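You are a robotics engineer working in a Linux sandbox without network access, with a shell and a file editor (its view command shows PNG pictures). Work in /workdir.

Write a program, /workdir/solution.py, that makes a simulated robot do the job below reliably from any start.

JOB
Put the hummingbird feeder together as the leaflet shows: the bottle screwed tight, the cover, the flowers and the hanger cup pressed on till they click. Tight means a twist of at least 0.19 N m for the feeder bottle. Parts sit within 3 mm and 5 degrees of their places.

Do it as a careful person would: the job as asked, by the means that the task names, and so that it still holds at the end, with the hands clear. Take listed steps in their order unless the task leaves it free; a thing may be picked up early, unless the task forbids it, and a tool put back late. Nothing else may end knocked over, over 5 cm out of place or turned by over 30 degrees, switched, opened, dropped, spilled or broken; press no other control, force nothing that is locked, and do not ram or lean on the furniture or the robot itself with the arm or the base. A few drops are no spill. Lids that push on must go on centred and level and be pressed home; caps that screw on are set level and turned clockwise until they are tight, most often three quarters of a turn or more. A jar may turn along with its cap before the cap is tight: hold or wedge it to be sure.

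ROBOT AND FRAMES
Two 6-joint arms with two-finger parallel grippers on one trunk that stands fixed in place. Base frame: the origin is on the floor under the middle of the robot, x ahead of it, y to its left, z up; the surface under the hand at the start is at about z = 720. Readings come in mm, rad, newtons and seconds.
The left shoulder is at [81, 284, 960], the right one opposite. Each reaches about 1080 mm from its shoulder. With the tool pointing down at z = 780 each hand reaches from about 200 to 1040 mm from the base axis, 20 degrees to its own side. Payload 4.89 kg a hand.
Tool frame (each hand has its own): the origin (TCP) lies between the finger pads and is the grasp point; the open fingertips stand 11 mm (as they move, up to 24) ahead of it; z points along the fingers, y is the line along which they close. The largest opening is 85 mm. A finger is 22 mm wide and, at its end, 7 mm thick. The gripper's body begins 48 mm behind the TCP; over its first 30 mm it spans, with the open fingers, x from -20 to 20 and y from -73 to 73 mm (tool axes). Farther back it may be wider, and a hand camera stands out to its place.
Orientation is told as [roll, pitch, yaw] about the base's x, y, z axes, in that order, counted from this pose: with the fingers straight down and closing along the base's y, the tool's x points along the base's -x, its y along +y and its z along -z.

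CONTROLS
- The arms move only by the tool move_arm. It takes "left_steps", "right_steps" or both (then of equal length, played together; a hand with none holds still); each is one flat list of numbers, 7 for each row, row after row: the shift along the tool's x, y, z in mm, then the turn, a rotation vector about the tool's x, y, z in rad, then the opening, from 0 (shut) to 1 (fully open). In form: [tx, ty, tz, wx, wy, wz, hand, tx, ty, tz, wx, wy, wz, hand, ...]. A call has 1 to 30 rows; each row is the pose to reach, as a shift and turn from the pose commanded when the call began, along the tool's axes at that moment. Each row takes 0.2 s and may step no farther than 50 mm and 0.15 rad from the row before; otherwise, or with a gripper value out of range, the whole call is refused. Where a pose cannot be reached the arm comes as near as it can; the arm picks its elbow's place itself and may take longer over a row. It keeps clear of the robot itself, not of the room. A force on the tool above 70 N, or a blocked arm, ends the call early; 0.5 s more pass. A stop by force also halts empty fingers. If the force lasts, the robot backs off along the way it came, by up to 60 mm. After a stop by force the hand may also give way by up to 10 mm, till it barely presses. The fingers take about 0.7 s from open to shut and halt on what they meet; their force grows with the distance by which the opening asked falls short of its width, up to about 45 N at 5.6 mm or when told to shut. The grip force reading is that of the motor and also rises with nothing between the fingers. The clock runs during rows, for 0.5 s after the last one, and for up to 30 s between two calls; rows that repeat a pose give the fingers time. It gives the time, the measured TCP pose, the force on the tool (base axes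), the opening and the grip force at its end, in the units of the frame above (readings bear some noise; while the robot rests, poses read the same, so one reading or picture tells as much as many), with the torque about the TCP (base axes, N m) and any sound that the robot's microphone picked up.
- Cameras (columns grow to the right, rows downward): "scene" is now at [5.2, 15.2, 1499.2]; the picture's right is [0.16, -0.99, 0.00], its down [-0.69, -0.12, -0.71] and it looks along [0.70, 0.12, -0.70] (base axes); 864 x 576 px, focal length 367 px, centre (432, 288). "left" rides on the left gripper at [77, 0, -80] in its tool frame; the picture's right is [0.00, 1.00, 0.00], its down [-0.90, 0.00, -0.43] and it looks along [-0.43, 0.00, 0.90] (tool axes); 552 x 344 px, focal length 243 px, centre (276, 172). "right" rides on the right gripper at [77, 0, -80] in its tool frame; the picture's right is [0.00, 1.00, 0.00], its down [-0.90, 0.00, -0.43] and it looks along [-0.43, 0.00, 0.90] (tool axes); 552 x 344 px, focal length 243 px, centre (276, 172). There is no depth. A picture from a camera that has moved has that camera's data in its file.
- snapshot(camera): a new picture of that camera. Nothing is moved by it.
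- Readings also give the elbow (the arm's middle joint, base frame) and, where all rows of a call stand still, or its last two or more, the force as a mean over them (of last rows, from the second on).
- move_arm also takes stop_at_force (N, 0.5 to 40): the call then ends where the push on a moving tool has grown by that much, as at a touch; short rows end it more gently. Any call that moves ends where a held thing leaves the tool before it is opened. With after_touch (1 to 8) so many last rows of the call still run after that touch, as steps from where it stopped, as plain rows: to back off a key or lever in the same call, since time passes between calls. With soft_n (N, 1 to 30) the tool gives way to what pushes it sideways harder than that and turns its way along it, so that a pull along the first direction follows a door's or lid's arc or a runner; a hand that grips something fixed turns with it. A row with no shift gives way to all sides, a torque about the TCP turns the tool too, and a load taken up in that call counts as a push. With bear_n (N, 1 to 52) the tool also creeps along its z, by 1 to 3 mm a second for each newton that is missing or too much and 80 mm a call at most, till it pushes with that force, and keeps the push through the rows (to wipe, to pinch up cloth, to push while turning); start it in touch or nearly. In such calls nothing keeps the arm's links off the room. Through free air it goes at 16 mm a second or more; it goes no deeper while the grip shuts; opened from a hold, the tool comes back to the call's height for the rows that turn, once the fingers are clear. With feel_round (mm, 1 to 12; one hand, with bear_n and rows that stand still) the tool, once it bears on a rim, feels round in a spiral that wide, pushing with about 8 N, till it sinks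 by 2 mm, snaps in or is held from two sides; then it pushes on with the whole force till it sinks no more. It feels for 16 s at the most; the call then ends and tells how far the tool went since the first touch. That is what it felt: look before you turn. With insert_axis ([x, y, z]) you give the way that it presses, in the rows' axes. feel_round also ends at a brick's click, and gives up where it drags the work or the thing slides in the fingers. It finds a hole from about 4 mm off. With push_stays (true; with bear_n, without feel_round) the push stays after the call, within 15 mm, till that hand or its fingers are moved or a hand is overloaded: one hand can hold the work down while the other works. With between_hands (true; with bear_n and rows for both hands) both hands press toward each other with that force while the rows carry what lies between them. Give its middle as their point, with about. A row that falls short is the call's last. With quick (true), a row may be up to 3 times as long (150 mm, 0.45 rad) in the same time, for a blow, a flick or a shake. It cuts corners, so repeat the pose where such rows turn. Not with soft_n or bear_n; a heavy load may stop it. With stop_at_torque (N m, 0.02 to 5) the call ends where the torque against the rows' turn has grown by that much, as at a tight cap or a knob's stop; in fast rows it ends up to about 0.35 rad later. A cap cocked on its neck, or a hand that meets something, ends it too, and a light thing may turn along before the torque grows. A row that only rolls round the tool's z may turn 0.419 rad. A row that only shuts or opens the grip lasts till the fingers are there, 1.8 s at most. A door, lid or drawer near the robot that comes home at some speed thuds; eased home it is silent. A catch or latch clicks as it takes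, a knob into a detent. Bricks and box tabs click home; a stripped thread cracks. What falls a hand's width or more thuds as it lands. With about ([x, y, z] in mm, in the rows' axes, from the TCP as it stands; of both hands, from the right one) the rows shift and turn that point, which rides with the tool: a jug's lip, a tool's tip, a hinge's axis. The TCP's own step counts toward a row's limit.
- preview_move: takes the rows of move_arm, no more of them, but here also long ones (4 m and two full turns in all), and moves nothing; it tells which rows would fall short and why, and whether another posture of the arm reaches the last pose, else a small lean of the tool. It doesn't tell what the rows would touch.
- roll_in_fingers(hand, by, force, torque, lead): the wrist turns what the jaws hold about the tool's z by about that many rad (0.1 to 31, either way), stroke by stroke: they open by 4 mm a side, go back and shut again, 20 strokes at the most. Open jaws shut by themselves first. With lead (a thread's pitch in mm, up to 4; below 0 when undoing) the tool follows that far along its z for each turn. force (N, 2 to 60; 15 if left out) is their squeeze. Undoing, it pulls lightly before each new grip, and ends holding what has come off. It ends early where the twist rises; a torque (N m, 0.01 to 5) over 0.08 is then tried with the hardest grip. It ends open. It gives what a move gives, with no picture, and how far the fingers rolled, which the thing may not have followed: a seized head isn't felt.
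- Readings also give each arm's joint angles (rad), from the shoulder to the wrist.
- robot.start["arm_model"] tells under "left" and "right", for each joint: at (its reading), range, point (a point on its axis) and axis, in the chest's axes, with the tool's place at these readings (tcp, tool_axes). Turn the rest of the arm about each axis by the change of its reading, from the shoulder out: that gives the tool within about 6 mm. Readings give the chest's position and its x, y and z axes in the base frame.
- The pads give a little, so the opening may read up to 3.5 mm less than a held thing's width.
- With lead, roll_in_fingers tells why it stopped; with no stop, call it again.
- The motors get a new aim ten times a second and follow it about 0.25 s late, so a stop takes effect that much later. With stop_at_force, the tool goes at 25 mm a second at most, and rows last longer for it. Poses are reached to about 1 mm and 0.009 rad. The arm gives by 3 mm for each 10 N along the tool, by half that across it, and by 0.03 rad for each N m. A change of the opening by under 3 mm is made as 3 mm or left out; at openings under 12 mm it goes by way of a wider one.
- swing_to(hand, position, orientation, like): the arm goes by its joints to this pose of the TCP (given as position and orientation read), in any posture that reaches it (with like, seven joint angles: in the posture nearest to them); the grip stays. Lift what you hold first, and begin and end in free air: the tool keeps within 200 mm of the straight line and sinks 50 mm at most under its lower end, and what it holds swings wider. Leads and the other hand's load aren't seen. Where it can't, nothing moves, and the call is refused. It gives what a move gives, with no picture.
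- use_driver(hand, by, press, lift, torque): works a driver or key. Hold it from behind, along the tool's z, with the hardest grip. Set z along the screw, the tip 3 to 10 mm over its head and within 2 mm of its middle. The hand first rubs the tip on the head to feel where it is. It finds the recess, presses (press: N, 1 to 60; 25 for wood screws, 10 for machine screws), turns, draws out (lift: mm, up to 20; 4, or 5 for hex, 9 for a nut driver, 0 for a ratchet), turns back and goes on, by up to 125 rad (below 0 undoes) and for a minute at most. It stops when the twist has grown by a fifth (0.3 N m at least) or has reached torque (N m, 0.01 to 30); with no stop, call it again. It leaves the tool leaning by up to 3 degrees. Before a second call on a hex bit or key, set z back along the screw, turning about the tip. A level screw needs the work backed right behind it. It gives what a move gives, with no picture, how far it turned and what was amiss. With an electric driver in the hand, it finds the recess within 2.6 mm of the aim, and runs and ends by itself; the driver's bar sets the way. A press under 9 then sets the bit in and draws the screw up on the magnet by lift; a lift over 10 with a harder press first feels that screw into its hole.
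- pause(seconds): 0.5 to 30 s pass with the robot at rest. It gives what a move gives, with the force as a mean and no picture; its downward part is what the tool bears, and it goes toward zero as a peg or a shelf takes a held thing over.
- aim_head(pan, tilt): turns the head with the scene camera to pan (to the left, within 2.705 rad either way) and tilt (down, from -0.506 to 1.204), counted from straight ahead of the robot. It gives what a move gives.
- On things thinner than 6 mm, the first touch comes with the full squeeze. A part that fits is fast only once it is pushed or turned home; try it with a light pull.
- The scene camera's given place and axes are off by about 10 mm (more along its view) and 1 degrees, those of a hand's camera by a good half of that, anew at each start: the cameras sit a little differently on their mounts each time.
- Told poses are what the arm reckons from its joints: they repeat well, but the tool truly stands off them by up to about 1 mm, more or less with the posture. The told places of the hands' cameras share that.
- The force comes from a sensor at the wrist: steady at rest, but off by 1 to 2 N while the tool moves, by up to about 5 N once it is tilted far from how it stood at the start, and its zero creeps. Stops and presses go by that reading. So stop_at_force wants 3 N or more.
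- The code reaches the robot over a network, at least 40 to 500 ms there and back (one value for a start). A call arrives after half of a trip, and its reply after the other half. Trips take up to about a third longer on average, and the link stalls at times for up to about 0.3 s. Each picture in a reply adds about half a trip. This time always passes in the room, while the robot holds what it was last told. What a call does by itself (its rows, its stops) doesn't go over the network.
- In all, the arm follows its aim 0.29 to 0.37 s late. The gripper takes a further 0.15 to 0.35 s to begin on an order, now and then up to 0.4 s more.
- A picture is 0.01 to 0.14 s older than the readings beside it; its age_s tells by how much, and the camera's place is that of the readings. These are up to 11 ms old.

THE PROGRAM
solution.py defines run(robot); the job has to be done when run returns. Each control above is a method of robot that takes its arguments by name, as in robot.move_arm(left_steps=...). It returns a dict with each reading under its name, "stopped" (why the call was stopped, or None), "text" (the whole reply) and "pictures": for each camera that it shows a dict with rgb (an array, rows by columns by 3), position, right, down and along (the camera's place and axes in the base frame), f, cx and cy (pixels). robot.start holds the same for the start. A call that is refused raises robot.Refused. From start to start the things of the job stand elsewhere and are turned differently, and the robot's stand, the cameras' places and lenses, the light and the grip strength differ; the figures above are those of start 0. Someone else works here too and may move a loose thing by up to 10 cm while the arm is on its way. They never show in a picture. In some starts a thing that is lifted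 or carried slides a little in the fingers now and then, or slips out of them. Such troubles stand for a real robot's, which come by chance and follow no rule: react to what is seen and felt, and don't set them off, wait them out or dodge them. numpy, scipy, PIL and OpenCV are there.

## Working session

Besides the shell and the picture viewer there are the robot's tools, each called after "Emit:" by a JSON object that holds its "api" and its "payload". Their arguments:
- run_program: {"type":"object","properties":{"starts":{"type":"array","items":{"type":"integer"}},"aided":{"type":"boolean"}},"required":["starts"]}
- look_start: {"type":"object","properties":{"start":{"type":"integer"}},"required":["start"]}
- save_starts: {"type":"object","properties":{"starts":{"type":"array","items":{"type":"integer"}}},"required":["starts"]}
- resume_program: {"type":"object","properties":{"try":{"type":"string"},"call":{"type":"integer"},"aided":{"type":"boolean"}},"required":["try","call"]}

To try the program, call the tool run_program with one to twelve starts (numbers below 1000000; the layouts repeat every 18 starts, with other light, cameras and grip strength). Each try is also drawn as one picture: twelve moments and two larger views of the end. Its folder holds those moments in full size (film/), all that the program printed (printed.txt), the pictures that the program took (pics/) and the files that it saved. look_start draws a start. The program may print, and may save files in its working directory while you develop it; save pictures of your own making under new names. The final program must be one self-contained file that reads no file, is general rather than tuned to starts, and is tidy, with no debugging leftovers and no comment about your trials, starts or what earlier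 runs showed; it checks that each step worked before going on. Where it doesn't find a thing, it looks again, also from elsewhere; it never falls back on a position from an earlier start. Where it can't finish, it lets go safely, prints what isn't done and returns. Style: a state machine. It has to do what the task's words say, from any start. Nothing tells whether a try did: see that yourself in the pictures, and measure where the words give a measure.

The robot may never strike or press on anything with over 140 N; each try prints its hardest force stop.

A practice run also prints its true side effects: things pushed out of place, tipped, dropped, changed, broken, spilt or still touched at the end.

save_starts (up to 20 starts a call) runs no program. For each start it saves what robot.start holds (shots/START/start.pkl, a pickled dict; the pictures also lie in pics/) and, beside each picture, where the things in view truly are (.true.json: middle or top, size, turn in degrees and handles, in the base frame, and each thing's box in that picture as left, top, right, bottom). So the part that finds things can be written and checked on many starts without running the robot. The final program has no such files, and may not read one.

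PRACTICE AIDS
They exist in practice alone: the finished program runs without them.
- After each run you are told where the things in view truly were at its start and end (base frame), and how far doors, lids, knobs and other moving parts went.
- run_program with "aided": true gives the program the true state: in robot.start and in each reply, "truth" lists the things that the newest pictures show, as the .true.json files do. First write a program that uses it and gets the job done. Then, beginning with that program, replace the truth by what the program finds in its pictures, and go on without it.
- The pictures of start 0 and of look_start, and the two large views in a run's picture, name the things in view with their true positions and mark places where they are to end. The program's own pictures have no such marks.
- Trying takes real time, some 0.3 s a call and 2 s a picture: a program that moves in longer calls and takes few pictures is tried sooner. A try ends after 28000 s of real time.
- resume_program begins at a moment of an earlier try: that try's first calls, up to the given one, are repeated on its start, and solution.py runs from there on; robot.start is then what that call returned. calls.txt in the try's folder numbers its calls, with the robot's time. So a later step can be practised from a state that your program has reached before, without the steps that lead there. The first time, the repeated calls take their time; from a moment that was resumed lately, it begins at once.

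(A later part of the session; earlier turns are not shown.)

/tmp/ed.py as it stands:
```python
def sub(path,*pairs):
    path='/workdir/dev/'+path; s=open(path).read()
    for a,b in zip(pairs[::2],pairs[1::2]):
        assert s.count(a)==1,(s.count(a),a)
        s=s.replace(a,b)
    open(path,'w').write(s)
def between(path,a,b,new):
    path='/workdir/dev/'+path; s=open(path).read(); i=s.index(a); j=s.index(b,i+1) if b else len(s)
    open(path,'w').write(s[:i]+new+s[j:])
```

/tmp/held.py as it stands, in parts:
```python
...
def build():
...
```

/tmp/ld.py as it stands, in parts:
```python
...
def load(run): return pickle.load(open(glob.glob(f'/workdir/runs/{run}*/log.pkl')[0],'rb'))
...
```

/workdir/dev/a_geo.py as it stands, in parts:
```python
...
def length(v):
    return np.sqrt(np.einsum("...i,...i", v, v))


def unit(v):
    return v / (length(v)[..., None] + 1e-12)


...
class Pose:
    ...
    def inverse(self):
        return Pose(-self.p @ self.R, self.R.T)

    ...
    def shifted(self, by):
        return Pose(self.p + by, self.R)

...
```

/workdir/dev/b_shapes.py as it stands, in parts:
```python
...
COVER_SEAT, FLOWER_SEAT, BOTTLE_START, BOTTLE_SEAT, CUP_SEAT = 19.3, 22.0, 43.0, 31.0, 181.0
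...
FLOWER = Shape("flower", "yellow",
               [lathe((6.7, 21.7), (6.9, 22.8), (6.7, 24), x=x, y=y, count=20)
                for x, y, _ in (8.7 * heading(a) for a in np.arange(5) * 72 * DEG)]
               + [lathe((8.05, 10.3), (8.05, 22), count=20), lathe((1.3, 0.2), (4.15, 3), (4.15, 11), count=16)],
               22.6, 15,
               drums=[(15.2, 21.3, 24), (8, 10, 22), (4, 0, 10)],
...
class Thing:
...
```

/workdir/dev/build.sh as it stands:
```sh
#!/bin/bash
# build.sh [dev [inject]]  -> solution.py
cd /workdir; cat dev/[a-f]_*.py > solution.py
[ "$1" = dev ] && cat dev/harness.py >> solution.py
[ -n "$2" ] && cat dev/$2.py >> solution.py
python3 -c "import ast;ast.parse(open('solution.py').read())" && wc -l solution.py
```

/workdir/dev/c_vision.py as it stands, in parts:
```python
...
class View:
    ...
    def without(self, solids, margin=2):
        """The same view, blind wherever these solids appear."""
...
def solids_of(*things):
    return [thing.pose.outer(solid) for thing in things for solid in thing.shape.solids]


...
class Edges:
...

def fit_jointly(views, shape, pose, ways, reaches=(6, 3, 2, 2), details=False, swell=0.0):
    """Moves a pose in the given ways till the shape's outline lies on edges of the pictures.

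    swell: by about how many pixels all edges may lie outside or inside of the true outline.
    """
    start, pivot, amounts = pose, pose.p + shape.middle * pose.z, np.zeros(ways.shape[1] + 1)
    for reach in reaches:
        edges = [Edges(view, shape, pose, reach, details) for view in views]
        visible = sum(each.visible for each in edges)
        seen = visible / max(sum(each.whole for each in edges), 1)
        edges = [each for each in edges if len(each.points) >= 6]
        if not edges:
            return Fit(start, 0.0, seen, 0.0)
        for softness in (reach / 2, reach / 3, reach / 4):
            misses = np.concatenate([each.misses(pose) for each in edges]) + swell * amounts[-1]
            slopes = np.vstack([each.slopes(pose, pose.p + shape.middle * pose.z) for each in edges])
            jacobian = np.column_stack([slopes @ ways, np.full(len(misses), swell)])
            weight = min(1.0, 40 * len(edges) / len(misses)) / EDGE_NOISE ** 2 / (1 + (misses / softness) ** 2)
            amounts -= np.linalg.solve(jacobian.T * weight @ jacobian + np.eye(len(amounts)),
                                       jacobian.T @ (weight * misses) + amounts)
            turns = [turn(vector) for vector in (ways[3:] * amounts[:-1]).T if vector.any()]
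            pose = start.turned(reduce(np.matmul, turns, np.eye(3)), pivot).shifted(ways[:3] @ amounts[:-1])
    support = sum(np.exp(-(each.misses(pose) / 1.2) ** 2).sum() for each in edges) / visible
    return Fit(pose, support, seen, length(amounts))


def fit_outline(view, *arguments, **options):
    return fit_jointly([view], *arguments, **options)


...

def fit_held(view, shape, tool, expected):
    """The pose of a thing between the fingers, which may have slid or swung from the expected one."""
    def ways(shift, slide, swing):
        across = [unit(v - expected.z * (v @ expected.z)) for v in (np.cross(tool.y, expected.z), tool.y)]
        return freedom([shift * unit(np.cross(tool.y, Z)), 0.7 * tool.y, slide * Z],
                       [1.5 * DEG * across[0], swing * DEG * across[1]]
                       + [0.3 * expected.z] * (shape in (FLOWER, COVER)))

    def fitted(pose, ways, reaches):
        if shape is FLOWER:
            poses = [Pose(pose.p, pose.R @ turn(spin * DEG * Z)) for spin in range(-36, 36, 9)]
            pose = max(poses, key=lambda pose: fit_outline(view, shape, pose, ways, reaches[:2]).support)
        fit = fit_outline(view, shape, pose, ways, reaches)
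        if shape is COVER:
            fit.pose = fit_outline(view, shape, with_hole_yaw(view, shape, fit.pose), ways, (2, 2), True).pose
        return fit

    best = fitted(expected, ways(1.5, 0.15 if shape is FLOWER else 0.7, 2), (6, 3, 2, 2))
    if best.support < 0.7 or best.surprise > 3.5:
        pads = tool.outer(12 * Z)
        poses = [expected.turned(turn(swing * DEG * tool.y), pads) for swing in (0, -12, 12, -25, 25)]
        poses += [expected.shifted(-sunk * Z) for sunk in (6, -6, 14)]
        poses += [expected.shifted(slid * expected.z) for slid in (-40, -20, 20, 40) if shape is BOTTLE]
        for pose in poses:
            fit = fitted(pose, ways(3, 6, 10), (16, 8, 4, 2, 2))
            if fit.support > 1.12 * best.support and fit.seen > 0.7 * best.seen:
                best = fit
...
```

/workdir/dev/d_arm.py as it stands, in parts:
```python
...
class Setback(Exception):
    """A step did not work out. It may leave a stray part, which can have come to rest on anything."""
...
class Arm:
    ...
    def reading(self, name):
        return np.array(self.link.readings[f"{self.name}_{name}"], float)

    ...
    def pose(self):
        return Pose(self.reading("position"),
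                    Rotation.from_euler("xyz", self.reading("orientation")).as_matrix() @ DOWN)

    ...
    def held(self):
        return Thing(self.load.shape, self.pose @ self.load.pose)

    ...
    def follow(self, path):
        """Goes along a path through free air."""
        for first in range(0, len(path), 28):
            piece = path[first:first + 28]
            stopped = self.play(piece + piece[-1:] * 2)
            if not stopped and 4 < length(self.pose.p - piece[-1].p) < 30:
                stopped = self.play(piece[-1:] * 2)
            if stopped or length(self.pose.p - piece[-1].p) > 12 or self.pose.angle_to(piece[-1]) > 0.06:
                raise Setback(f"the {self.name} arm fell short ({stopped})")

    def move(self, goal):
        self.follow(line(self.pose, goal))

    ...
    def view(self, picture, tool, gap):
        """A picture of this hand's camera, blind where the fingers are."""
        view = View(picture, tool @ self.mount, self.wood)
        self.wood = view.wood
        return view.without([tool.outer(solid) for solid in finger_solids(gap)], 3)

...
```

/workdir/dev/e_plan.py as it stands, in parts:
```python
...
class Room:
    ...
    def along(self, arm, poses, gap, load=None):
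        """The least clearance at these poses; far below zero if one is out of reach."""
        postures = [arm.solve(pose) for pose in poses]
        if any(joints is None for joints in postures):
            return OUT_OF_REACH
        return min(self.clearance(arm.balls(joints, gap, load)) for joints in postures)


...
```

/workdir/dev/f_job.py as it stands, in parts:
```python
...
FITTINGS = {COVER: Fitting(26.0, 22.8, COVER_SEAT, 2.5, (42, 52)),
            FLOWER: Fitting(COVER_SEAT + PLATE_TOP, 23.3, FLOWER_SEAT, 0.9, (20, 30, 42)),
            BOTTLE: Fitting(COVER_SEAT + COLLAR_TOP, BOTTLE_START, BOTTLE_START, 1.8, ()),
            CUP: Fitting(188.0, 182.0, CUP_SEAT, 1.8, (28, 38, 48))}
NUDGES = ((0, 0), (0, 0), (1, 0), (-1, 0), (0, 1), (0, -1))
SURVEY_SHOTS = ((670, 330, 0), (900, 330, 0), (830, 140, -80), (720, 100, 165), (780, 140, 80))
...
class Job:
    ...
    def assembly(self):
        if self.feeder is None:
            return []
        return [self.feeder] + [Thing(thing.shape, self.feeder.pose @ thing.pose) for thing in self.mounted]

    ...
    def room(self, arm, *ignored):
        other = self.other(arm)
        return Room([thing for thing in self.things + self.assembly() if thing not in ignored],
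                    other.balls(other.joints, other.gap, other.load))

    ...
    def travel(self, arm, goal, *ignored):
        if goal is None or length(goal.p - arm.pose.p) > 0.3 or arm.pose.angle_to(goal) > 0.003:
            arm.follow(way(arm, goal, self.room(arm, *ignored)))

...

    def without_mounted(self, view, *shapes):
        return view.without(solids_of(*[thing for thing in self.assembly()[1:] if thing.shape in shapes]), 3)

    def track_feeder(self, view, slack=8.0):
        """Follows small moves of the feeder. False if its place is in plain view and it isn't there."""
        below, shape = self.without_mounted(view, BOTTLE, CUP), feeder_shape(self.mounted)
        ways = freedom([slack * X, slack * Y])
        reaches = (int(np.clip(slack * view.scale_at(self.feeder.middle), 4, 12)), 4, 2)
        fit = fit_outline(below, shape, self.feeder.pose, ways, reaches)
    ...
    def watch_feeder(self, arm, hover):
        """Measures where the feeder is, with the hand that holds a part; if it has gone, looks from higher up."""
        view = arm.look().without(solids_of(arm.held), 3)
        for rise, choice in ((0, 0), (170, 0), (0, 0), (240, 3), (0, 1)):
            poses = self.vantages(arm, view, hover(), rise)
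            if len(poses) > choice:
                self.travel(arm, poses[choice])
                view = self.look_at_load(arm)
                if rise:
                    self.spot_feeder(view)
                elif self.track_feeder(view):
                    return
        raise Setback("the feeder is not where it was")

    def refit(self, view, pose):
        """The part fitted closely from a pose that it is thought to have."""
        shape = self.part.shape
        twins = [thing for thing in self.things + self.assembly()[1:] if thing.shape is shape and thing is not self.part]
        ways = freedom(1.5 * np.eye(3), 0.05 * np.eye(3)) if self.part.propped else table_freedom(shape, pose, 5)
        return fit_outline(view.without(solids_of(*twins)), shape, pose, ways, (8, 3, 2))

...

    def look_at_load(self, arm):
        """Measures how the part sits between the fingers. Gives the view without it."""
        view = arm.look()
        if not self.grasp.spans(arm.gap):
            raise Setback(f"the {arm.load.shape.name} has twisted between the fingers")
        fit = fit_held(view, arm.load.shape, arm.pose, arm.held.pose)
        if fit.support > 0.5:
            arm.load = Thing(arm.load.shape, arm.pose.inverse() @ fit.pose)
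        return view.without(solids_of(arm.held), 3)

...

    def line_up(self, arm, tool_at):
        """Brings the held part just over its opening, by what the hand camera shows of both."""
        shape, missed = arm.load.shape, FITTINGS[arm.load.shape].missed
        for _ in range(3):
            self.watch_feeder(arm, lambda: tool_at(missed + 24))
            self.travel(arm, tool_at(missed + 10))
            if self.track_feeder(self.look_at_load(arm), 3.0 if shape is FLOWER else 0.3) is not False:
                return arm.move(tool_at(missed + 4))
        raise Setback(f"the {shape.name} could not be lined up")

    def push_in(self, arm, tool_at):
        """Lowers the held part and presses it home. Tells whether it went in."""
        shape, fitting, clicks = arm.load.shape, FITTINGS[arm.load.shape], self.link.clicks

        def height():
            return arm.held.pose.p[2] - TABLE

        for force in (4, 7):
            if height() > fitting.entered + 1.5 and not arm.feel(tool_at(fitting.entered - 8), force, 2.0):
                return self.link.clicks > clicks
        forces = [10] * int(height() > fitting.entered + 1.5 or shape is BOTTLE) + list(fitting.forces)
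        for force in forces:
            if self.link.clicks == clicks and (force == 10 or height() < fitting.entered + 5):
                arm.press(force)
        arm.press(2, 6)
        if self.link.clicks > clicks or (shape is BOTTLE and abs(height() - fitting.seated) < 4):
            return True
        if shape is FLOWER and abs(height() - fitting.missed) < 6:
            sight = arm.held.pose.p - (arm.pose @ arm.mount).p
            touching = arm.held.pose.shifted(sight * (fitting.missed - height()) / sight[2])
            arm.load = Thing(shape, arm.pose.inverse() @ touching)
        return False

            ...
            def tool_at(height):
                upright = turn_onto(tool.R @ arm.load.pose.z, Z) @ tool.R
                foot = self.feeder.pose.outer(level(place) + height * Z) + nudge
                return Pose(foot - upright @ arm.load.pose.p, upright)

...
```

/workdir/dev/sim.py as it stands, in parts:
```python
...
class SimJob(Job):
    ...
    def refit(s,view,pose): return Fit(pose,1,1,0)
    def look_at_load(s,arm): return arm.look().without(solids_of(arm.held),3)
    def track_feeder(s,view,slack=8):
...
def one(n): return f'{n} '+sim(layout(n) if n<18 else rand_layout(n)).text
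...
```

```bash
cd /workdir; cat > /tmp/e1.py <<'E'
exec(open('/tmp/ed.py').read())
old=open('/workdir/versions/v2/c_vision.py').read()
between('c_vision.py','def fit_jointly(','def fit_outline(',old[old.index('def fit_jointly('):old.index('def fit_outline(')])
sub('c_vision.py','''def fit_held(view, shape, tool, expected):
    """The pose of a thing between the fingers, which may have slid or swung from the expected one."""''',
'''def fit_held(view, shape, tool, expected, just_gripped):
    """The pose of a thing between the fingers, which may have slid or swung from the expected one.

    A flower is too small to tell its distance well, so there the expected pose counts for more.
    """''','''    best = fitted(expected, ways(1.5, 0.15 if shape is FLOWER else 0.7, 2), (6, 3, 2, 2))
''','''    likely = (1.5, 0.7, 2) if shape is not FLOWER else (1.5, 0.4, 4) if just_gripped else (0.3, 0.3, 2)
    best = fitted(expected, ways(*likely), (6, 3, 2, 2))
''')
sub('d_arm.py','''            if not stopped and 4 < length(self.pose.p - piece[-1].p) < 30:''','''            if length(self.reading("contact_force")) > 13:
                raise Setback(f"the {self.name} hand has run into something")
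            if not stopped and 4 < length(self.pose.p - piece[-1].p) < 30:''')
sub('f_job.py','''    def without_mounted(self, view, *shapes):
        return view.without(solids_of(*[thing for thing in self.assembly()[1:] if thing.shape in shapes]), 3)
''','''    def without_mounted(self, view, *shapes):
        return view.without(solids_of(*[thing for thing in self.assembly()[1:] if thing.shape in shapes]), 3)

    def without_twins(self, view):
        """The view without the other things of the kind that is being handled."""
        twins = [thing for thing in self.things if thing.shape is self.part.shape and thing is not self.part]
        return self.without_mounted(view.without(solids_of(*twins)), self.part.shape)
''','''        twins = [thing for thing in self.things + self.assembly()[1:] if thing.shape is shape and thing is not self.part]
''','','''        return fit_outline(view.without(solids_of(*twins)), shape, pose, ways, (8, 3, 2))''','''        return fit_outline(self.without_twins(view), shape, pose, ways, (8, 3, 2))''',
'''    def look_at_load(self, arm):''','''    def look_at_load(self, arm, just_gripped=False):''',
'''        fit = fit_held(view, arm.load.shape, arm.pose, arm.held.pose)
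        if fit.support > 0.5:''','''        fit = fit_held(self.without_twins(view), arm.load.shape, arm.pose, arm.held.pose, just_gripped)
        if fit.support > 0.5 and fit.seen > 0.25:''',
'''        self.look_at_load(arm)
        return self.mount if''','''        self.look_at_load(arm, just_gripped=True)
        return self.mount if''',
'23.3, FLOWER_SEAT, 0.9,','23.3, FLOWER_SEAT, 2.8,',
'NUDGES = ((0, 0), (0, 0), (1, 0), (-1, 0), (0, 1), (0, -1))','NUDGES = ((0, 0), (0, 0), (1, 0), (-1, 0), (0, 0.8), (0, -0.8), (2, 0), (-2, 0))',
'''            if self.link.clicks == clicks and (force == 10 or height() < fitting.entered + 5):''',
'''            if self.link.clicks == clicks and (force == 10 or fitting.seated - 5 < height() < fitting.entered + 5):''',
'''        if shape is FLOWER and abs(height() - fitting.missed) < 6:
            sight = arm.held.pose.p - (arm.pose @ arm.mount).p
            touching = arm.held.pose.shifted(sight * (fitting.missed - height()) / sight[2])
            arm.load = Thing(shape, arm.pose.inverse() @ touching)
''','''        sight = unit(arm.held.pose.p - (arm.pose @ arm.mount).p)
        if shape is FLOWER and abs(height() - fitting.missed) < 6 and sight[2] < -0.6:
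            touching = arm.held.pose.shifted(sight * (fitting.missed - height()) / sight[2])
            arm.load = Thing(shape, arm.pose.inverse() @ touching)
''')
between('f_job.py','    def line_up(','    def push_in(','''    def line_up(self, arm, tool_at):
        """Brings the held part just over its opening, by what the hand camera shows of both."""
        shape, fitting = arm.load.shape, FITTINGS[arm.load.shape]

        def above(height):
            if self.room(arm, self.part).along(arm, [tool_at(fitting.seated + 3)], arm.gap) < 0:
                raise Setback(f"the {shape.name} can't be put on as it is held now")
            return tool_at(fitting.missed + height)

        for _ in range(3):
            self.watch_feeder(arm, lambda: tool_at(fitting.missed + 24))
            self.travel(arm, above(10))
            if self.track_feeder(self.look_at_load(arm), 3.0 if shape is FLOWER else 0.3) is not False:
                return arm.move(above(4))
        raise Setback(f"the {shape.name} could not be lined up")

''')
sub('sim.py','def look_at_load(s,arm):','def look_at_load(s,arm,just_gripped=False):')
E
python3 /tmp/e1.py; grep -n "slack" dev/f_job.py | head; timeout 500 python3 dev/sim.py "list(range(18))" | grep -v " ok " | cut -c1-220; dev/build.sh dev; mkdir -p versions/v3; cp dev/*.py versions/v3/
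```

```text
165:    def track_feeder(self, view, slack=8.0):
168:        ways = freedom([slack * X, slack * Y])
169:        reaches = (int(np.clip(slack * view.scale_at(self.feeder.middle), 4, 12)), 4, 2)
175:        turned = with_details(below, shape, fit.pose, slack)
176:        kept = fit_outline(below, shape, fit.pose, table_freedom(shape, fit.pose, slack), (3, 2), True)
2081 solution.py
```

```bash
cd /workdir && ls && ls dev && wc -l dev/*.py solution.py
```

```text
dev
pics
runs
shots
solution.py
start0
versions
a_geo.py
b_shapes.py
base0.py
build.sh
c_vision.py
d_arm.py
e_plan.py
f_job.py
harness.py
inject.py
sim.py
vis0.py
   106 dev/a_geo.py
   144 dev/b_shapes.py
    89 dev/base0.py
   559 dev/c_vision.py
   201 dev/d_arm.py
   279 dev/e_plan.py
   701 dev/f_job.py
    91 dev/harness.py
    22 dev/inject.py
   113 dev/sim.py
    71 dev/vis0.py
  2081 solution.py
  4457 total
```

```bash
cd /workdir && cat dev/f_job.py
```

```text
# ------------------------------------------------------------------------------------- the job

@dataclass
class Fitting:
    """How a part goes onto the feeder. Heights are those of its foot over the dish's foot."""
    missed: float       # where it is stopped if it is not over its opening
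    entered: float      # where it is stopped inside its opening
    seated: float       # where it ends
    play: float         # how far off it may be
    forces: tuple       # pushes to try till it clicks


FITTINGS = {COVER: Fitting(26.0, 22.8, COVER_SEAT, 2.5, (42, 52)),
            FLOWER: Fitting(COVER_SEAT + PLATE_TOP, 23.3, FLOWER_SEAT, 2.8, (20, 30, 42)),
            BOTTLE: Fitting(COVER_SEAT + COLLAR_TOP, BOTTLE_START, BOTTLE_START, 1.8, ()),
            CUP: Fitting(188.0, 182.0, CUP_SEAT, 1.8, (28, 38, 48))}
NUDGES = ((0, 0), (0, 0), (1, 0), (-1, 0), (0, 0.8), (0, -0.8), (2, 0), (-2, 0))
SURVEY_SHOTS = ((670, 330, 0), (900, 330, 0), (830, 140, -80), (720, 100, 165), (780, 140, 80))
THREAD_PITCH, TIGHT_TORQUE = 4.0, 0.34
MOST_SETBACKS, MOST_STEPS = 7, 400


def around(point, reach):
    return tuple((max(c - reach, low), min(c + reach, high)) for c, (low, high) in zip(point, TABLE_AREA))


class Job:
    """The state machine. Each state does one step, checks it, and gives the next state."""

    def __init__(self, robot):
        self.link = Link(robot)
        self.arms = [Arm(self.link, name) for name in ("left", "right")]
        self.things = []        # all that stands or lies on the table, but the feeder
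        self.feeder = None      # the dish; once the cover is on, its x points to a hole
        self.mounted = []       # the parts on the dish, in its axes
        self.dish_placed = self.tight = False
        self.arm = self.part = self.grasp = None
        self.stray = None       # a part that has to be searched for, where it was last
        self.setbacks = 0       # since the last part went on

    def run(self):
        state, steps = self.survey, 0
        while state != self.finish and self.setbacks <= MOST_SETBACKS and steps < MOST_STEPS:
            steps += 1
            try:
                state = state()
            except Exception as trouble:
                print(f"{state.__name__}: {trouble}")
                self.setbacks += 1
                if isinstance(trouble, Setback) and trouble.stray and trouble.stray.shape is not DISH:
                    self.stray = trouble.stray
                state = self.recover
        self.finish()

    # ---- what is known

    def count(self, shape):
        return sum(thing.shape is shape for thing in self.mounted)

    def assembly(self):
        if self.feeder is None:
            return []
        return [self.feeder] + [Thing(thing.shape, self.feeder.pose @ thing.pose) for thing in self.mounted]

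    def loose_shapes(self):
        return [shape for shape in LOOSE if self.count(shape) < shape.count]

    def other(self, arm):
        return self.arms[arm is self.arms[0]]

    def room(self, arm, *ignored):
        other = self.other(arm)
        return Room([thing for thing in self.things + self.assembly() if thing not in ignored],
                    other.balls(other.joints, other.gap, other.load))

    def unfinished(self):
        steps = [("the cover is not on", self.count(COVER)),
                 (f"{4 - self.count(FLOWER)} flowers are not in", self.count(FLOWER) == 4),
                 ("the bottle is not screwed tight", self.tight),
                 ("the hanger cup is not on", self.count(CUP))]
        return [text for text, done in steps if not done]

    def openings(self, shape):
        """Where the foot of the next part of this shape may end, in the feeder's axes."""
        taken = [level(thing.pose.p) for thing in self.mounted if thing.shape is shape]
        places = [place for place in (HOLE_PLACES if shape is FLOWER else [np.zeros(3)])
                  if all(length(place - other) > 10 for other in taken)]
        return [place + FITTINGS[shape].seated * Z for place in places]

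    def nearest_opening(self, shape, point):
        return min(self.openings(shape), key=lambda place: length(self.feeder.pose.outer(place) - point))

    def is_in_opening(self, part):
        return (part.shape in (FLOWER, BOTTLE, CUP) and part.tilt < 10 * DEG
                and length(self.feeder.pose.outer(self.nearest_opening(part.shape, part.pose.p)) - part.pose.p) < 5)

    def mounting(self, arm, load, gap, turning=0.0):
        """The cost and the best pose in which this arm can bring a held part to its seat."""
        if load.shape is COVER:
            yaws = bearing(self.feeder.pose.x) + (45 + 30 * np.arange(12)) * DEG
        else:
            yaws = np.arange(24) * 15 * DEG
        poses = [pose for place in self.openings(load.shape)
                 for pose in upright_poses(load.pose, self.feeder.pose.outer(place), yaws)]
        return best_placing(arm, load, poses, self.room(arm, self.part), gap, turning)

    def laying(self, arm, load, gap):
        """The cost and the best pose in which this arm can put a held part on the table."""
        room = self.room(arm, self.part)
        if load.shape is DISH:
            places = free_places(room.things, WORK_PLACE, 90)
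        else:
            places = free_places(room.things, np.array([680.0, 60 + 200 * arm.side, TABLE]), 45 + load.shape.middle)
        for place in places[:12:3]:
            poses = (upright_poses(load.pose, place, np.arange(18) * 20 * DEG) if load.shape is DISH
                     else lying_poses(arm, load, place))
            cost, pose = best_placing(arm, load, poses, room, gap)
            if pose is not None:
                return cost, pose
        return np.inf, None

    def plan_grasp(self, arm, turning=0.0):
        def follow_up(grasp):
            load = Thing(self.part.shape, grasp.pose.inverse() @ self.part.pose)
            if grasp.direct and self.part.shape is not DISH:
                cost = self.mounting(arm, load, grasp.width + 8)[0]
                if cost < np.inf:
                    return cost
                grasp.direct = False
                return 30 + self.laying(arm, load, grasp.width + 8)[0]
            return self.laying(arm, load, grasp.width + 8)[0]

        return best_grasp(arm, self.part, self.room(arm, self.part), follow_up, turning)

    # ---- moving and looking

    def travel(self, arm, goal, *ignored):
        if goal is None or length(goal.p - arm.pose.p) > 0.3 or arm.pose.angle_to(goal) > 0.003:
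            arm.follow(way(arm, goal, self.room(arm, *ignored)))

    def park(self, arm):
        goal = Pose((450, 600 * arm.side, 1080), turn(0.3 * arm.side * Z) @ DOWN)
        if length(goal.p - arm.pose.p) > 20:
            self.travel(arm, goal)

    def let_go(self, arm, gap):
        """Opens the fingers and draws the hand back."""
        arm.set_gap(gap)
        arm.load = None
        arm.move(raised(arm, arm.pose.shifted(-30 * arm.pose.z), 0))
        arm.move(raised(arm, arm.pose, arm.pose.p[2] + 45))

    def without_known(self, view):
        """The view without the leaflet, whose drawings look like the parts."""
        return view.without(solids_of(*[thing for thing in self.things if thing.shape is LEAFLET]), 3)

    def without_mounted(self, view, *shapes):
        return view.without(solids_of(*[thing for thing in self.assembly()[1:] if thing.shape in shapes]), 3)

    def without_twins(self, view):
        """The view without the other things of the kind that is being handled."""
        twins = [thing for thing in self.things if thing.shape is self.part.shape and thing is not self.part]
        return self.without_mounted(view.without(solids_of(*twins)), self.part.shape)

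    def track_feeder(self, view, slack=8.0):
        """Follows small moves of the feeder. False if its place is in plain view and it isn't there."""
        below, shape = self.without_mounted(view, BOTTLE, CUP), feeder_shape(self.mounted)
        ways = freedom([slack * X, slack * Y])
        reaches = (int(np.clip(slack * view.scale_at(self.feeder.middle), 4, 12)), 4, 2)
        fit = fit_outline(below, shape, self.feeder.pose, ways, reaches)
        if fit.seen < 0.15:
            return self.track_bottle(view, ways, reaches) if self.tight else None
        if fit.support < 0.35:
            return False
        turned = with_details(below, shape, fit.pose, slack)
        kept = fit_outline(below, shape, fit.pose, table_freedom(shape, fit.pose, slack), (3, 2), True)
        self.feeder.pose = (turned if turned.support > kept.support + 0.02 or shape is DISH else kept).pose
        return True

    def track_bottle(self, view, ways, reaches):
        """The same by the screwed-on bottle, whose outline is faint."""
        fit = fit_outline(self.without_known(view), BOTTLE, self.feeder.pose.shifted(BOTTLE_SEAT * Z), ways, reaches)
        if fit.seen > 0.15 and fit.support > 0.35:
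            self.feeder.pose = fit.pose.shifted(-BOTTLE_SEAT * Z)
            return True
        return False if fit.seen > 0.15 and fit.support < 0.12 else None

    def spot_feeder(self, view):
        """Tells whether the feeder shows anywhere round its last place, and takes its new one."""
        found = detect(self.without_known(view), [feeder_shape(self.mounted)], around(self.feeder.middle, 200))
        if found:
            self.move_feeder(found[0].pose)
        return bool(found)

    def move_feeder(self, pose):
        """Takes a new pose of the feeder, with the least turn that looks the same."""
        by_flowers = 0 < self.count(FLOWER) < 4 and length(pose.p - self.feeder.pose.p) > 12
        period = (360 if by_flowers else 90 if self.mounted else 60) * DEG
        old = bearing(self.feeder.pose.x)
        self.feeder.pose = Pose(pose.p, turn((old + wrapped(bearing(pose.x) - old, period)) * Z))

    def vantages(self, arm, view, hover, rise):
        """Poses near the hover, from which the camera sees the feeder past the load; the best first."""
        ring = self.feeder.pose.outer(np.vstack([circle(RING_RADIUS, RING_Z), circle(50, 30)]))
        ahead, room = unit(level(hover.x + 2 * hover.z * (abs(hover.z[2]) < 0.8))), self.room(arm)
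        options = []
        for back, side in product((0, -60, 60, -120, 120, -180), (0, -70, 70, -135, 135)):
            pose = hover.shifted(back * ahead + side * np.cross(Z, ahead) + (rise + 30 * bool(back or side)) * Z)
            shown = view.shows(view.project((arm.pose @ pose.inverse()).outer(ring))).mean()
            options.append((min(shown, 0.85) - np.hypot(back, side) / 450, pose))
        return [pose for _, pose in sorted(options, key=lambda option: -option[0])
                if pose.p[0] > TABLE_AREA[0][0] + 70 and room.along(arm, [pose], arm.gap, arm.load) > 12]

    def watch_feeder(self, arm, hover):
        """Measures where the feeder is, with the hand that holds a part; if it has gone, looks from higher up."""
        view = arm.look().without(solids_of(arm.held), 3)
        for rise, choice in ((0, 0), (170, 0), (0, 0), (240, 3), (0, 1)):
            poses = self.vantages(arm, view, hover(), rise)
            if len(poses) > choice:
                self.travel(arm, poses[choice])
                view = self.look_at_load(arm)
                if rise:
                    self.spot_feeder(view)
                elif self.track_feeder(view):
                    return
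        raise Setback("the feeder is not where it was")

    def refit(self, view, pose):
        """The part fitted closely from a pose that it is thought to have."""
        shape = self.part.shape
        ways = freedom(1.5 * np.eye(3), 0.05 * np.eye(3)) if self.part.propped else table_freedom(shape, pose, 5)
        return fit_outline(self.without_twins(view), shape, pose, ways, (8, 3, 2))

    def look_for_part(self, arm, reach):
        """Brings the part and its neighbours up to date. Tells whether the part was seen."""
        view, part = self.without_known(arm.look()), self.part
        shapes = [DISH] * (part is self.feeder) + self.loose_shapes()
        table = view if part is self.feeder else view.without(solids_of(*self.assembly()), 3)
        found = [thing for thing in detect(table, shapes, around(part.middle, reach))
                 if thing.score > 0.66 or length(thing.middle - part.middle) < 15]
        for known in self.things:
            same = [thing for thing in found if thing.shape is known.shape and known is not part and not known.propped
                    and length(level(thing.middle - known.middle)) < (20 if known.shape is FLOWER else 140)]
            if same:
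                found.remove(same[0])
                known.pose = same[0].pose
        fresh = min((thing for thing in found if thing.shape is part.shape and not part.propped),
                    key=lambda thing: length(thing.middle - part.middle), default=None)
        kept = self.refit(view, part.pose)
        if fresh and (len(part.shape.tilts) == 1 or self.refit(view, fresh.pose).support > kept.support + 0.04):
            part.pose = fresh.pose
        elif kept.support > (0.25 if part.propped else 0.5):
            part.pose = kept.pose
        else:
            return part.propped and kept.seen < 0.3
        return True

    def look_at_load(self, arm, just_gripped=False):
        """Measures how the part sits between the fingers. Gives the view without it."""
        view = arm.look()
        if not self.grasp.spans(arm.gap):
            raise Setback(f"the {arm.load.shape.name} has twisted between the fingers")
        fit = fit_held(self.without_twins(view), arm.load.shape, arm.pose, arm.held.pose, just_gripped)
        if fit.support > 0.5 and fit.seen > 0.25:
            arm.load = Thing(arm.load.shape, arm.pose.inverse() @ fit.pose)
        return view.without(solids_of(arm.held), 3)

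    # ---- states

    def survey(self):
        """Looks over the whole table, from the head and with both hands."""
        for arm in self.arms:
            self.park(arm)
        self.link.call("aim_head", pan=0.1, tilt=0.8)
        picture = self.link.call("snapshot", camera="scene")["pictures"]["scene"]
        shapes = [feeder_shape(self.mounted)] + self.loose_shapes()
        hints = detect(View(picture, camera_pose(picture)), [LEAFLET] + shapes)
        self.things = ([thing for thing in self.things if thing.shape is LEAFLET]
                       or [thing for thing in hints if thing.shape is LEAFLET])
        seen = []
        for arm in self.arms:
            arm.set_gap(FULL_GAP)
            shots = []
            for x, y, roll in SURVEY_SHOTS:
                target = np.array([x + 15 * (self.setbacks % 3), 90 + arm.side * y, TABLE])
                pose = viewpoint(arm, target, 440, self.room(arm), roll * DEG * arm.side)
                if pose is not None:
                    self.travel(arm, pose)
                    shots.append(arm.photograph())
            self.park(arm)
            seen += self.read_survey(arm, shots, shapes)
< truncated lines 292-401 >
.... Tells whether it shows there."""
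        grasp, part = self.grasp, self.part
        arm.move(grasp.standoff.toward(grasp.pose, 0.3))
        for _ in range(2):
            if not arm.feel(grasp.pose, 7) or length(arm.pose.p - grasp.pose.p) < 1.5:
                fit = self.refit(arm.look(), part.pose)
                return fit.seen < 0.15 or (fit.support > 0.3 and length(fit.pose.p - part.pose.p) < 6)
        raise Setback(f"the fingers met something on the way to the {part.shape.name}", part)

    def pick(self):
        """Grips the part."""
        arm, grasp, part = self.arm, self.grasp, self.part
        arm.opening = grasp.opening
        arm.move(grasp.standoff)
        if not self.reach_down(arm):
            before = part.middle
            arm.move(grasp.standoff)
            if not self.look_for_part(arm, 130) or length(part.middle - before) > 3:
                return self.approach
            self.reach_down(arm)
        arm.set_gap(0)
        if not grasp.spans(arm.gap):
            arm.set_gap(grasp.opening)
            raise Setback(f"the {part.shape.name} is not between the fingers", part)
        pose = arm.pose.inverse() @ part.pose
        off_centre = (grasp.pose.inverse() @ part.pose).p[1] - pose.p[1]
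        arm.load = Thing(part.shape, pose.shifted(off_centre * Y))
        self.things = [thing for thing in self.things if thing is not part]
        return self.press_home if self.is_in_opening(part) else self.lift

    def lift(self):
        """Lifts the part, and measures how it is held."""
        arm = self.arm
        arm.move(raised(arm, arm.pose, arm.pose.p[2] + 12))
        arm.move(self.grasp.standoff)
        if self.part is self.feeder:
            return self.lay_down
        self.look_at_load(arm, just_gripped=True)
        return self.mount if self.grasp.direct else self.lay_down

    def lay_down(self):
        """Puts the held thing on a free place: the dish for the work, a part for a better grasp."""
        arm = self.arm
        shape, gap = arm.load.shape, self.grasp.opening
        pose = self.laying(arm, arm.load, gap)[1]
        if pose is None:
            raise Setback(f"there is no place for the {shape.name}")
        tool = pose @ arm.load.pose.inverse()
        self.travel(arm, tool.shifted(35 * Z), self.part)
        arm.feel(tool.shifted((-3 if shape is DISH else -0.5) * Z), 5)
        thing = Thing(shape, on_table(shape, arm.held.middle, pose.R))
        self.let_go(arm, gap)
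        if shape is DISH:
            self.feeder, self.dish_placed = thing, True
        else:
            self.things.append(thing)
        return self.choose

    def line_up(self, arm, tool_at):
        """Brings the held part just over its opening, by what the hand camera shows of both."""
        shape, fitting = arm.load.shape, FITTINGS[arm.load.shape]

        def above(height):
            if self.room(arm, self.part).along(arm, [tool_at(fitting.seated + 3)], arm.gap) < 0:
                raise Setback(f"the {shape.name} can't be put on as it is held now")
            return tool_at(fitting.missed + height)

        for _ in range(3):
            self.watch_feeder(arm, lambda: tool_at(fitting.missed + 24))
            self.travel(arm, above(10))
            if self.track_feeder(self.look_at_load(arm), 3.0 if shape is FLOWER else 0.3) is not False:
                return arm.move(above(4))
        raise Setback(f"the {shape.name} could not be lined up")

    def push_in(self, arm, tool_at):
        """Lowers the held part and presses it home. Tells whether it went in."""
        shape, fitting, clicks = arm.load.shape, FITTINGS[arm.load.shape], self.link.clicks

        def height():
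            return arm.held.pose.p[2] - TABLE

        for force in (4, 7):
            if height() > fitting.entered + 1.5 and not arm.feel(tool_at(fitting.entered - 8), force, 2.0):
                return self.link.clicks > clicks
        forces = [10] * int(height() > fitting.entered + 1.5 or shape is BOTTLE) + list(fitting.forces)
        for force in forces:
            if self.link.clicks == clicks and (force == 10 or fitting.seated - 5 < height() < fitting.entered + 5):
                arm.press(force)
        arm.press(2, 6)
        if self.link.clicks > clicks or (shape is BOTTLE and abs(height() - fitting.seated) < 4):
            return True
        sight = unit(arm.held.pose.p - (arm.pose @ arm.mount).p)
        if shape is FLOWER and abs(height() - fitting.missed) < 6 and sight[2] < -0.6:
            touching = arm.held.pose.shifted(sight * (fitting.missed - height()) / sight[2])
            arm.load = Thing(shape, arm.pose.inverse() @ touching)
        return False

    def mount(self):
        """Brings the held part into its opening and presses it till it clicks."""
        arm = self.arm
        shape, fitting = arm.load.shape, FITTINGS[arm.load.shape]
        pose = self.mounting(arm, arm.load, self.grasp.width + 8, turning=0.5)[1]
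        if pose is None:
            raise Setback(f"the {shape.name} can't be brought to its place from this grasp")
        place, tool = self.nearest_opening(shape, pose.p), pose @ arm.load.pose.inverse()
        for dx, dy in NUDGES:
            nudge = fitting.play * turn(bearing(tool.y) * Z) @ (dy, dx, 0)

            def tool_at(height):
                upright = turn_onto(tool.R @ arm.load.pose.z, Z) @ tool.R
                foot = self.feeder.pose.outer(level(place) + height * Z) + nudge
                return Pose(foot - upright @ arm.load.pose.p, upright)

            self.line_up(arm, tool_at)
            if self.push_in(arm, tool_at):
                return self.release
            arm.move(tool_at(fitting.missed + 12))
        raise Setback(f"the {shape.name} did not go in")

    def press_home(self):
        """Presses on a part that was found in its opening: if it had caught, it would lift the feeder."""
        arm, clicks = self.arm, self.link.clicks
        fitting = FITTINGS[arm.load.shape]
        for force in fitting.forces:
            if self.link.clicks == clicks:
                arm.press(force)
        arm.press(2, 6)
        if self.link.clicks > clicks or abs(arm.held.pose.p[2] - TABLE - fitting.seated) < 2:
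            return self.release
        return self.lift

    def release(self):
        """Notes the held part as fitted, and lets go of it."""
        arm = self.arm
        shape, R = arm.load.shape, turn(bearing(arm.held.pose.x) * Z)
        place = self.nearest_opening(shape, arm.held.pose.p)
        if shape is COVER:
            self.feeder.pose = Pose(self.feeder.pose.p, R)
        self.mounted.append(Thing(shape, Pose(place, self.feeder.pose.R.T @ R)))
        self.setbacks = 0
        print(f"the {shape.name} is {'in the collar' if shape is BOTTLE else 'pressed home'}")
        self.let_go(arm, self.grasp.width + (10 if shape is FLOWER else 18))
        return self.choose

    def over_bottle(self, arm, height, wrist):
        """The hand pointing down over the bottle, with its last joint at this angle (clockwise less)."""
        joints = arm.solve(Pose(self.feeder.pose.p + height * Z, DOWN))
        if joints is None:
            return None
        return arm.chain(np.append(joints[:5], wrist * arm.side))[0]

    def measure_bottle(self, arm):
        """Looks down on the standing bottle and takes its height."""
        bottle = next(thing for thing in self.mounted if thing.shape is BOTTLE)
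        arm.opening = FULL_GAP
        for wrist in (0.0, 1.5, -1.5):
            self.travel(arm, self.over_bottle(arm, BOTTLE_START + BOTTLE_TOP + 60, wrist))
            view = arm.look()
            if self.track_feeder(view):
                fits = [fit_outline(view, BOTTLE, self.feeder.pose @ Pose(z * Z), freedom([X, Y, 5 * Z]))
                        for z in (BOTTLE_SEAT, BOTTLE_START, COVER_SEAT + COLLAR_TOP)]
                fit = max(fits, key=lambda fit: fit.support)
                if fit.support > 0.45:
                    bottle.pose = Pose((fit.pose.p[2] - TABLE) * Z)
                    return bottle.pose.p[2]
            else:
                self.spot_feeder(view)
        self.mounted.remove(bottle)
        self.tight = False
        raise Setback("the bottle does not stand in the collar")

    def holding_pose(self, holder, turner):
        """The pose in which shut fingertips press on the cover between two flowers."""
        sweep = [turner.solve(self.over_bottle(turner, BOTTLE_SEAT + 124, wrist)) for wrist in np.linspace(-2.4, 2.4, 9)]
        room = Room(self.room(holder).things, np.vstack([turner.balls(joints, 72) for joints in sweep]))
        options = []
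        for k, lean, aside in product(range(4), (40, 34, 46), (0, -15, 15)):
            outward = heading(bearing(self.feeder.pose.x) + (45 + 90 * k) * DEG)
            R = axes_from(-turn(aside * DEG * Z) @ outward * np.sin(lean * DEG) - Z * np.cos(lean * DEG), -Z)
            pose = Pose(self.feeder.pose.p + 51 * outward + (COVER_SEAT + PLATE_TOP) * Z - R @ (11, 0, 24), R)
            clear = room.along(holder, [pose.shifted(12 * Z), pose.shifted(25 * Z - 50 * pose.z)], 0)
            if clear > 3:
                options.append((holder.strain(holder.solve(pose.shifted(12 * Z))) + 40 / clear + abs(aside) / 5
                                + abs(lean - 40) / 5, pose))
        return min(options, key=lambda option: option[0], default=(np.inf, None))

    def screw(self):
        """One hand holds the cover down while the other turns the bottle till the twist says tight."""
        pairs = [(turner, self.other(turner)) for turner in self.arms
                 if self.over_bottle(turner, BOTTLE_START + BOTTLE_TOP + 60, 0) is not None]
        if not pairs:
            raise Setback("no hand reaches over the bottle")
        turner, holder = min(pairs, key=lambda pair: self.holding_pose(pair[1], pair[0])[0] + (pair[0] is not self.arm))
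        self.park(holder)
        height = self.measure_bottle(turner)
        pose = self.holding_pose(holder, turner)[1]
        if pose is None:
            raise Setback("no hand can hold the cover")
        holder.opening = 0
        self.travel(holder, pose.shifted(25 * Z - 50 * pose.z))
        holder.move(pose.shifted(10 * Z))
        holder.feel(pose.shifted(-6 * Z), 5, 2.0)
        if abs(holder.pose.p[2] - pose.p[2]) > 4:
            raise Setback("the holding hand did not meet the cover")
        holder.press(18, push_stays=True)
        self.track_feeder(turner.look())
        torque, turned = self.turn_bottle(turner, height)
        turner.move(turner.pose.shifted(90 * Z))
        holder.move(pose.shifted(10 * Z))
        holder.move(pose.shifted(25 * Z - 50 * pose.z))
        self.park(holder)
        height = self.measure_bottle(turner)
        print(f"the bottle took {turned / 2 / np.pi:.1f} turns and {torque:.2f} N m; "
              f"it stands {height - BOTTLE_SEAT:+.1f} mm off its seat")
        if torque < TIGHT_TORQUE or height > BOTTLE_SEAT + 3:
            raise Setback("the bottle is not tight")
        self.tight, self.arm = True, turner
        next(thing for thing in self.mounted if thing.shape is BOTTLE).pose = Pose(BOTTLE_SEAT * Z)
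        return self.choose

    def turn_bottle(self, arm, height):
        """Turns clockwise, stroke by stroke, going down with the thread. Gives the last twist and the angle."""
        def screwed(angle):
            sink = min(THREAD_PITCH * angle / 2 / np.pi, max(height - BOTTLE_SEAT + 1, 0))
            return arm.pose.turned(turn(-angle * Z), arm.pose.p).shifted(-sink * Z)

        def wrist():
            return arm.joints[5] * arm.side

        turned, twist = 0.0, 0.0
        arm.opening = 72
        arm.follow(swing(arm, arm.pose, self.over_bottle(arm, arm.pose.p[2] - TABLE, 2.3), True))
        if arm.feel(self.over_bottle(arm, height + 124, 2.3), 8):
            raise Setback("the fingers met the bottle's top")
        while turned < 28:
            zero = arm.reading("torque")[2]
            arm.set_gap(0)
            if abs(arm.gap - 54) > 6:
                raise Setback("the bottle is not between the fingers")
            begin, sunk = wrist(), arm.pose.p[2]
            stiff = twist > 0.1 or arm.play([screwed(angle) for angle in np.arange(1, 31) * 0.14], stop_at_torque=0.1)
            twist = 0.0
            while stiff and twist < TIGHT_TORQUE and wrist() > -2.6:
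                arm.play([screwed(0.1 if twist < 0.1 else 0.04 if twist < 0.26 else 0.015)] * 3)
                twist = arm.reading("torque")[2] - zero
            turned += begin - wrist()
            height -= sunk - arm.pose.p[2]
            arm.set_gap(72)
            if twist >= TIGHT_TORQUE:
                break
            arm.follow(swing(arm, arm.pose, self.over_bottle(arm, height + 124, 2.3), True))
        return twist, turned

    def inspect(self):
        """A last look at the feeder from two sides: the flowers and the cup have to show at their places."""
        arm, views = self.arm, []
        arm.opening = FULL_GAP
        for side in (-50, 50):
            self.travel(arm, viewpoint(arm, self.feeder.pose.p + 110 * Z, 330, self.room(arm), side=side * DEG,
                                       leans=(20, 10, 30, 0, -10)))
            views.append(arm.look())
            if self.track_feeder(views[-1]) is False:
                self.spot_feeder(views[-1])
        for part, thing in list(zip(self.mounted, self.assembly()[1:])):
            if part.shape in (FLOWER, CUP) and max(overlaps(view, part.shape, [thing.pose], 3)[0][0] for view in views) < 0.4:
                self.mounted.remove(part)
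                raise Setback(f"the {part.shape.name} is not at its place", thing)
        return self.finish

    def recover(self):
        """After a setback: frees the hands, puts down what they hold, and looks at everything anew."""
        for arm in self.arms:
            if arm.load:
                self.lay_down()
            elif arm.pose.p[2] < 1000:
                arm.set_gap(arm.gap + 12 if arm.gap > 8 and arm.opening == 0 else arm.gap)
                arm.move(raised(arm, arm.pose.shifted(-25 * arm.pose.z), arm.pose.p[2] + 60))
        return self.survey

    def put_away(self, arm):
        """Leaves what the hand holds on a free place, or else on what is under it."""
        try:
            self.lay_down()
        except Setback:
            arm.feel(arm.pose.shifted((TABLE + 20 - arm.pose.p[2]) * Z), 5)
            self.let_go(arm, arm.gap + 15)

    def finish(self):
        """Puts down what is still held, takes the hands away, and tells what is not done."""
        for arm in self.arms:
            try:
                if arm.load:
                    self.put_away(arm)
                self.park(arm)
            except Setback as setback:
                print(f"finish: {setback}")
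        print("not done: " + "; ".join(self.unfinished()) if self.unfinished() else "the feeder is put together")


def run(robot):
    Job(robot).run()
```

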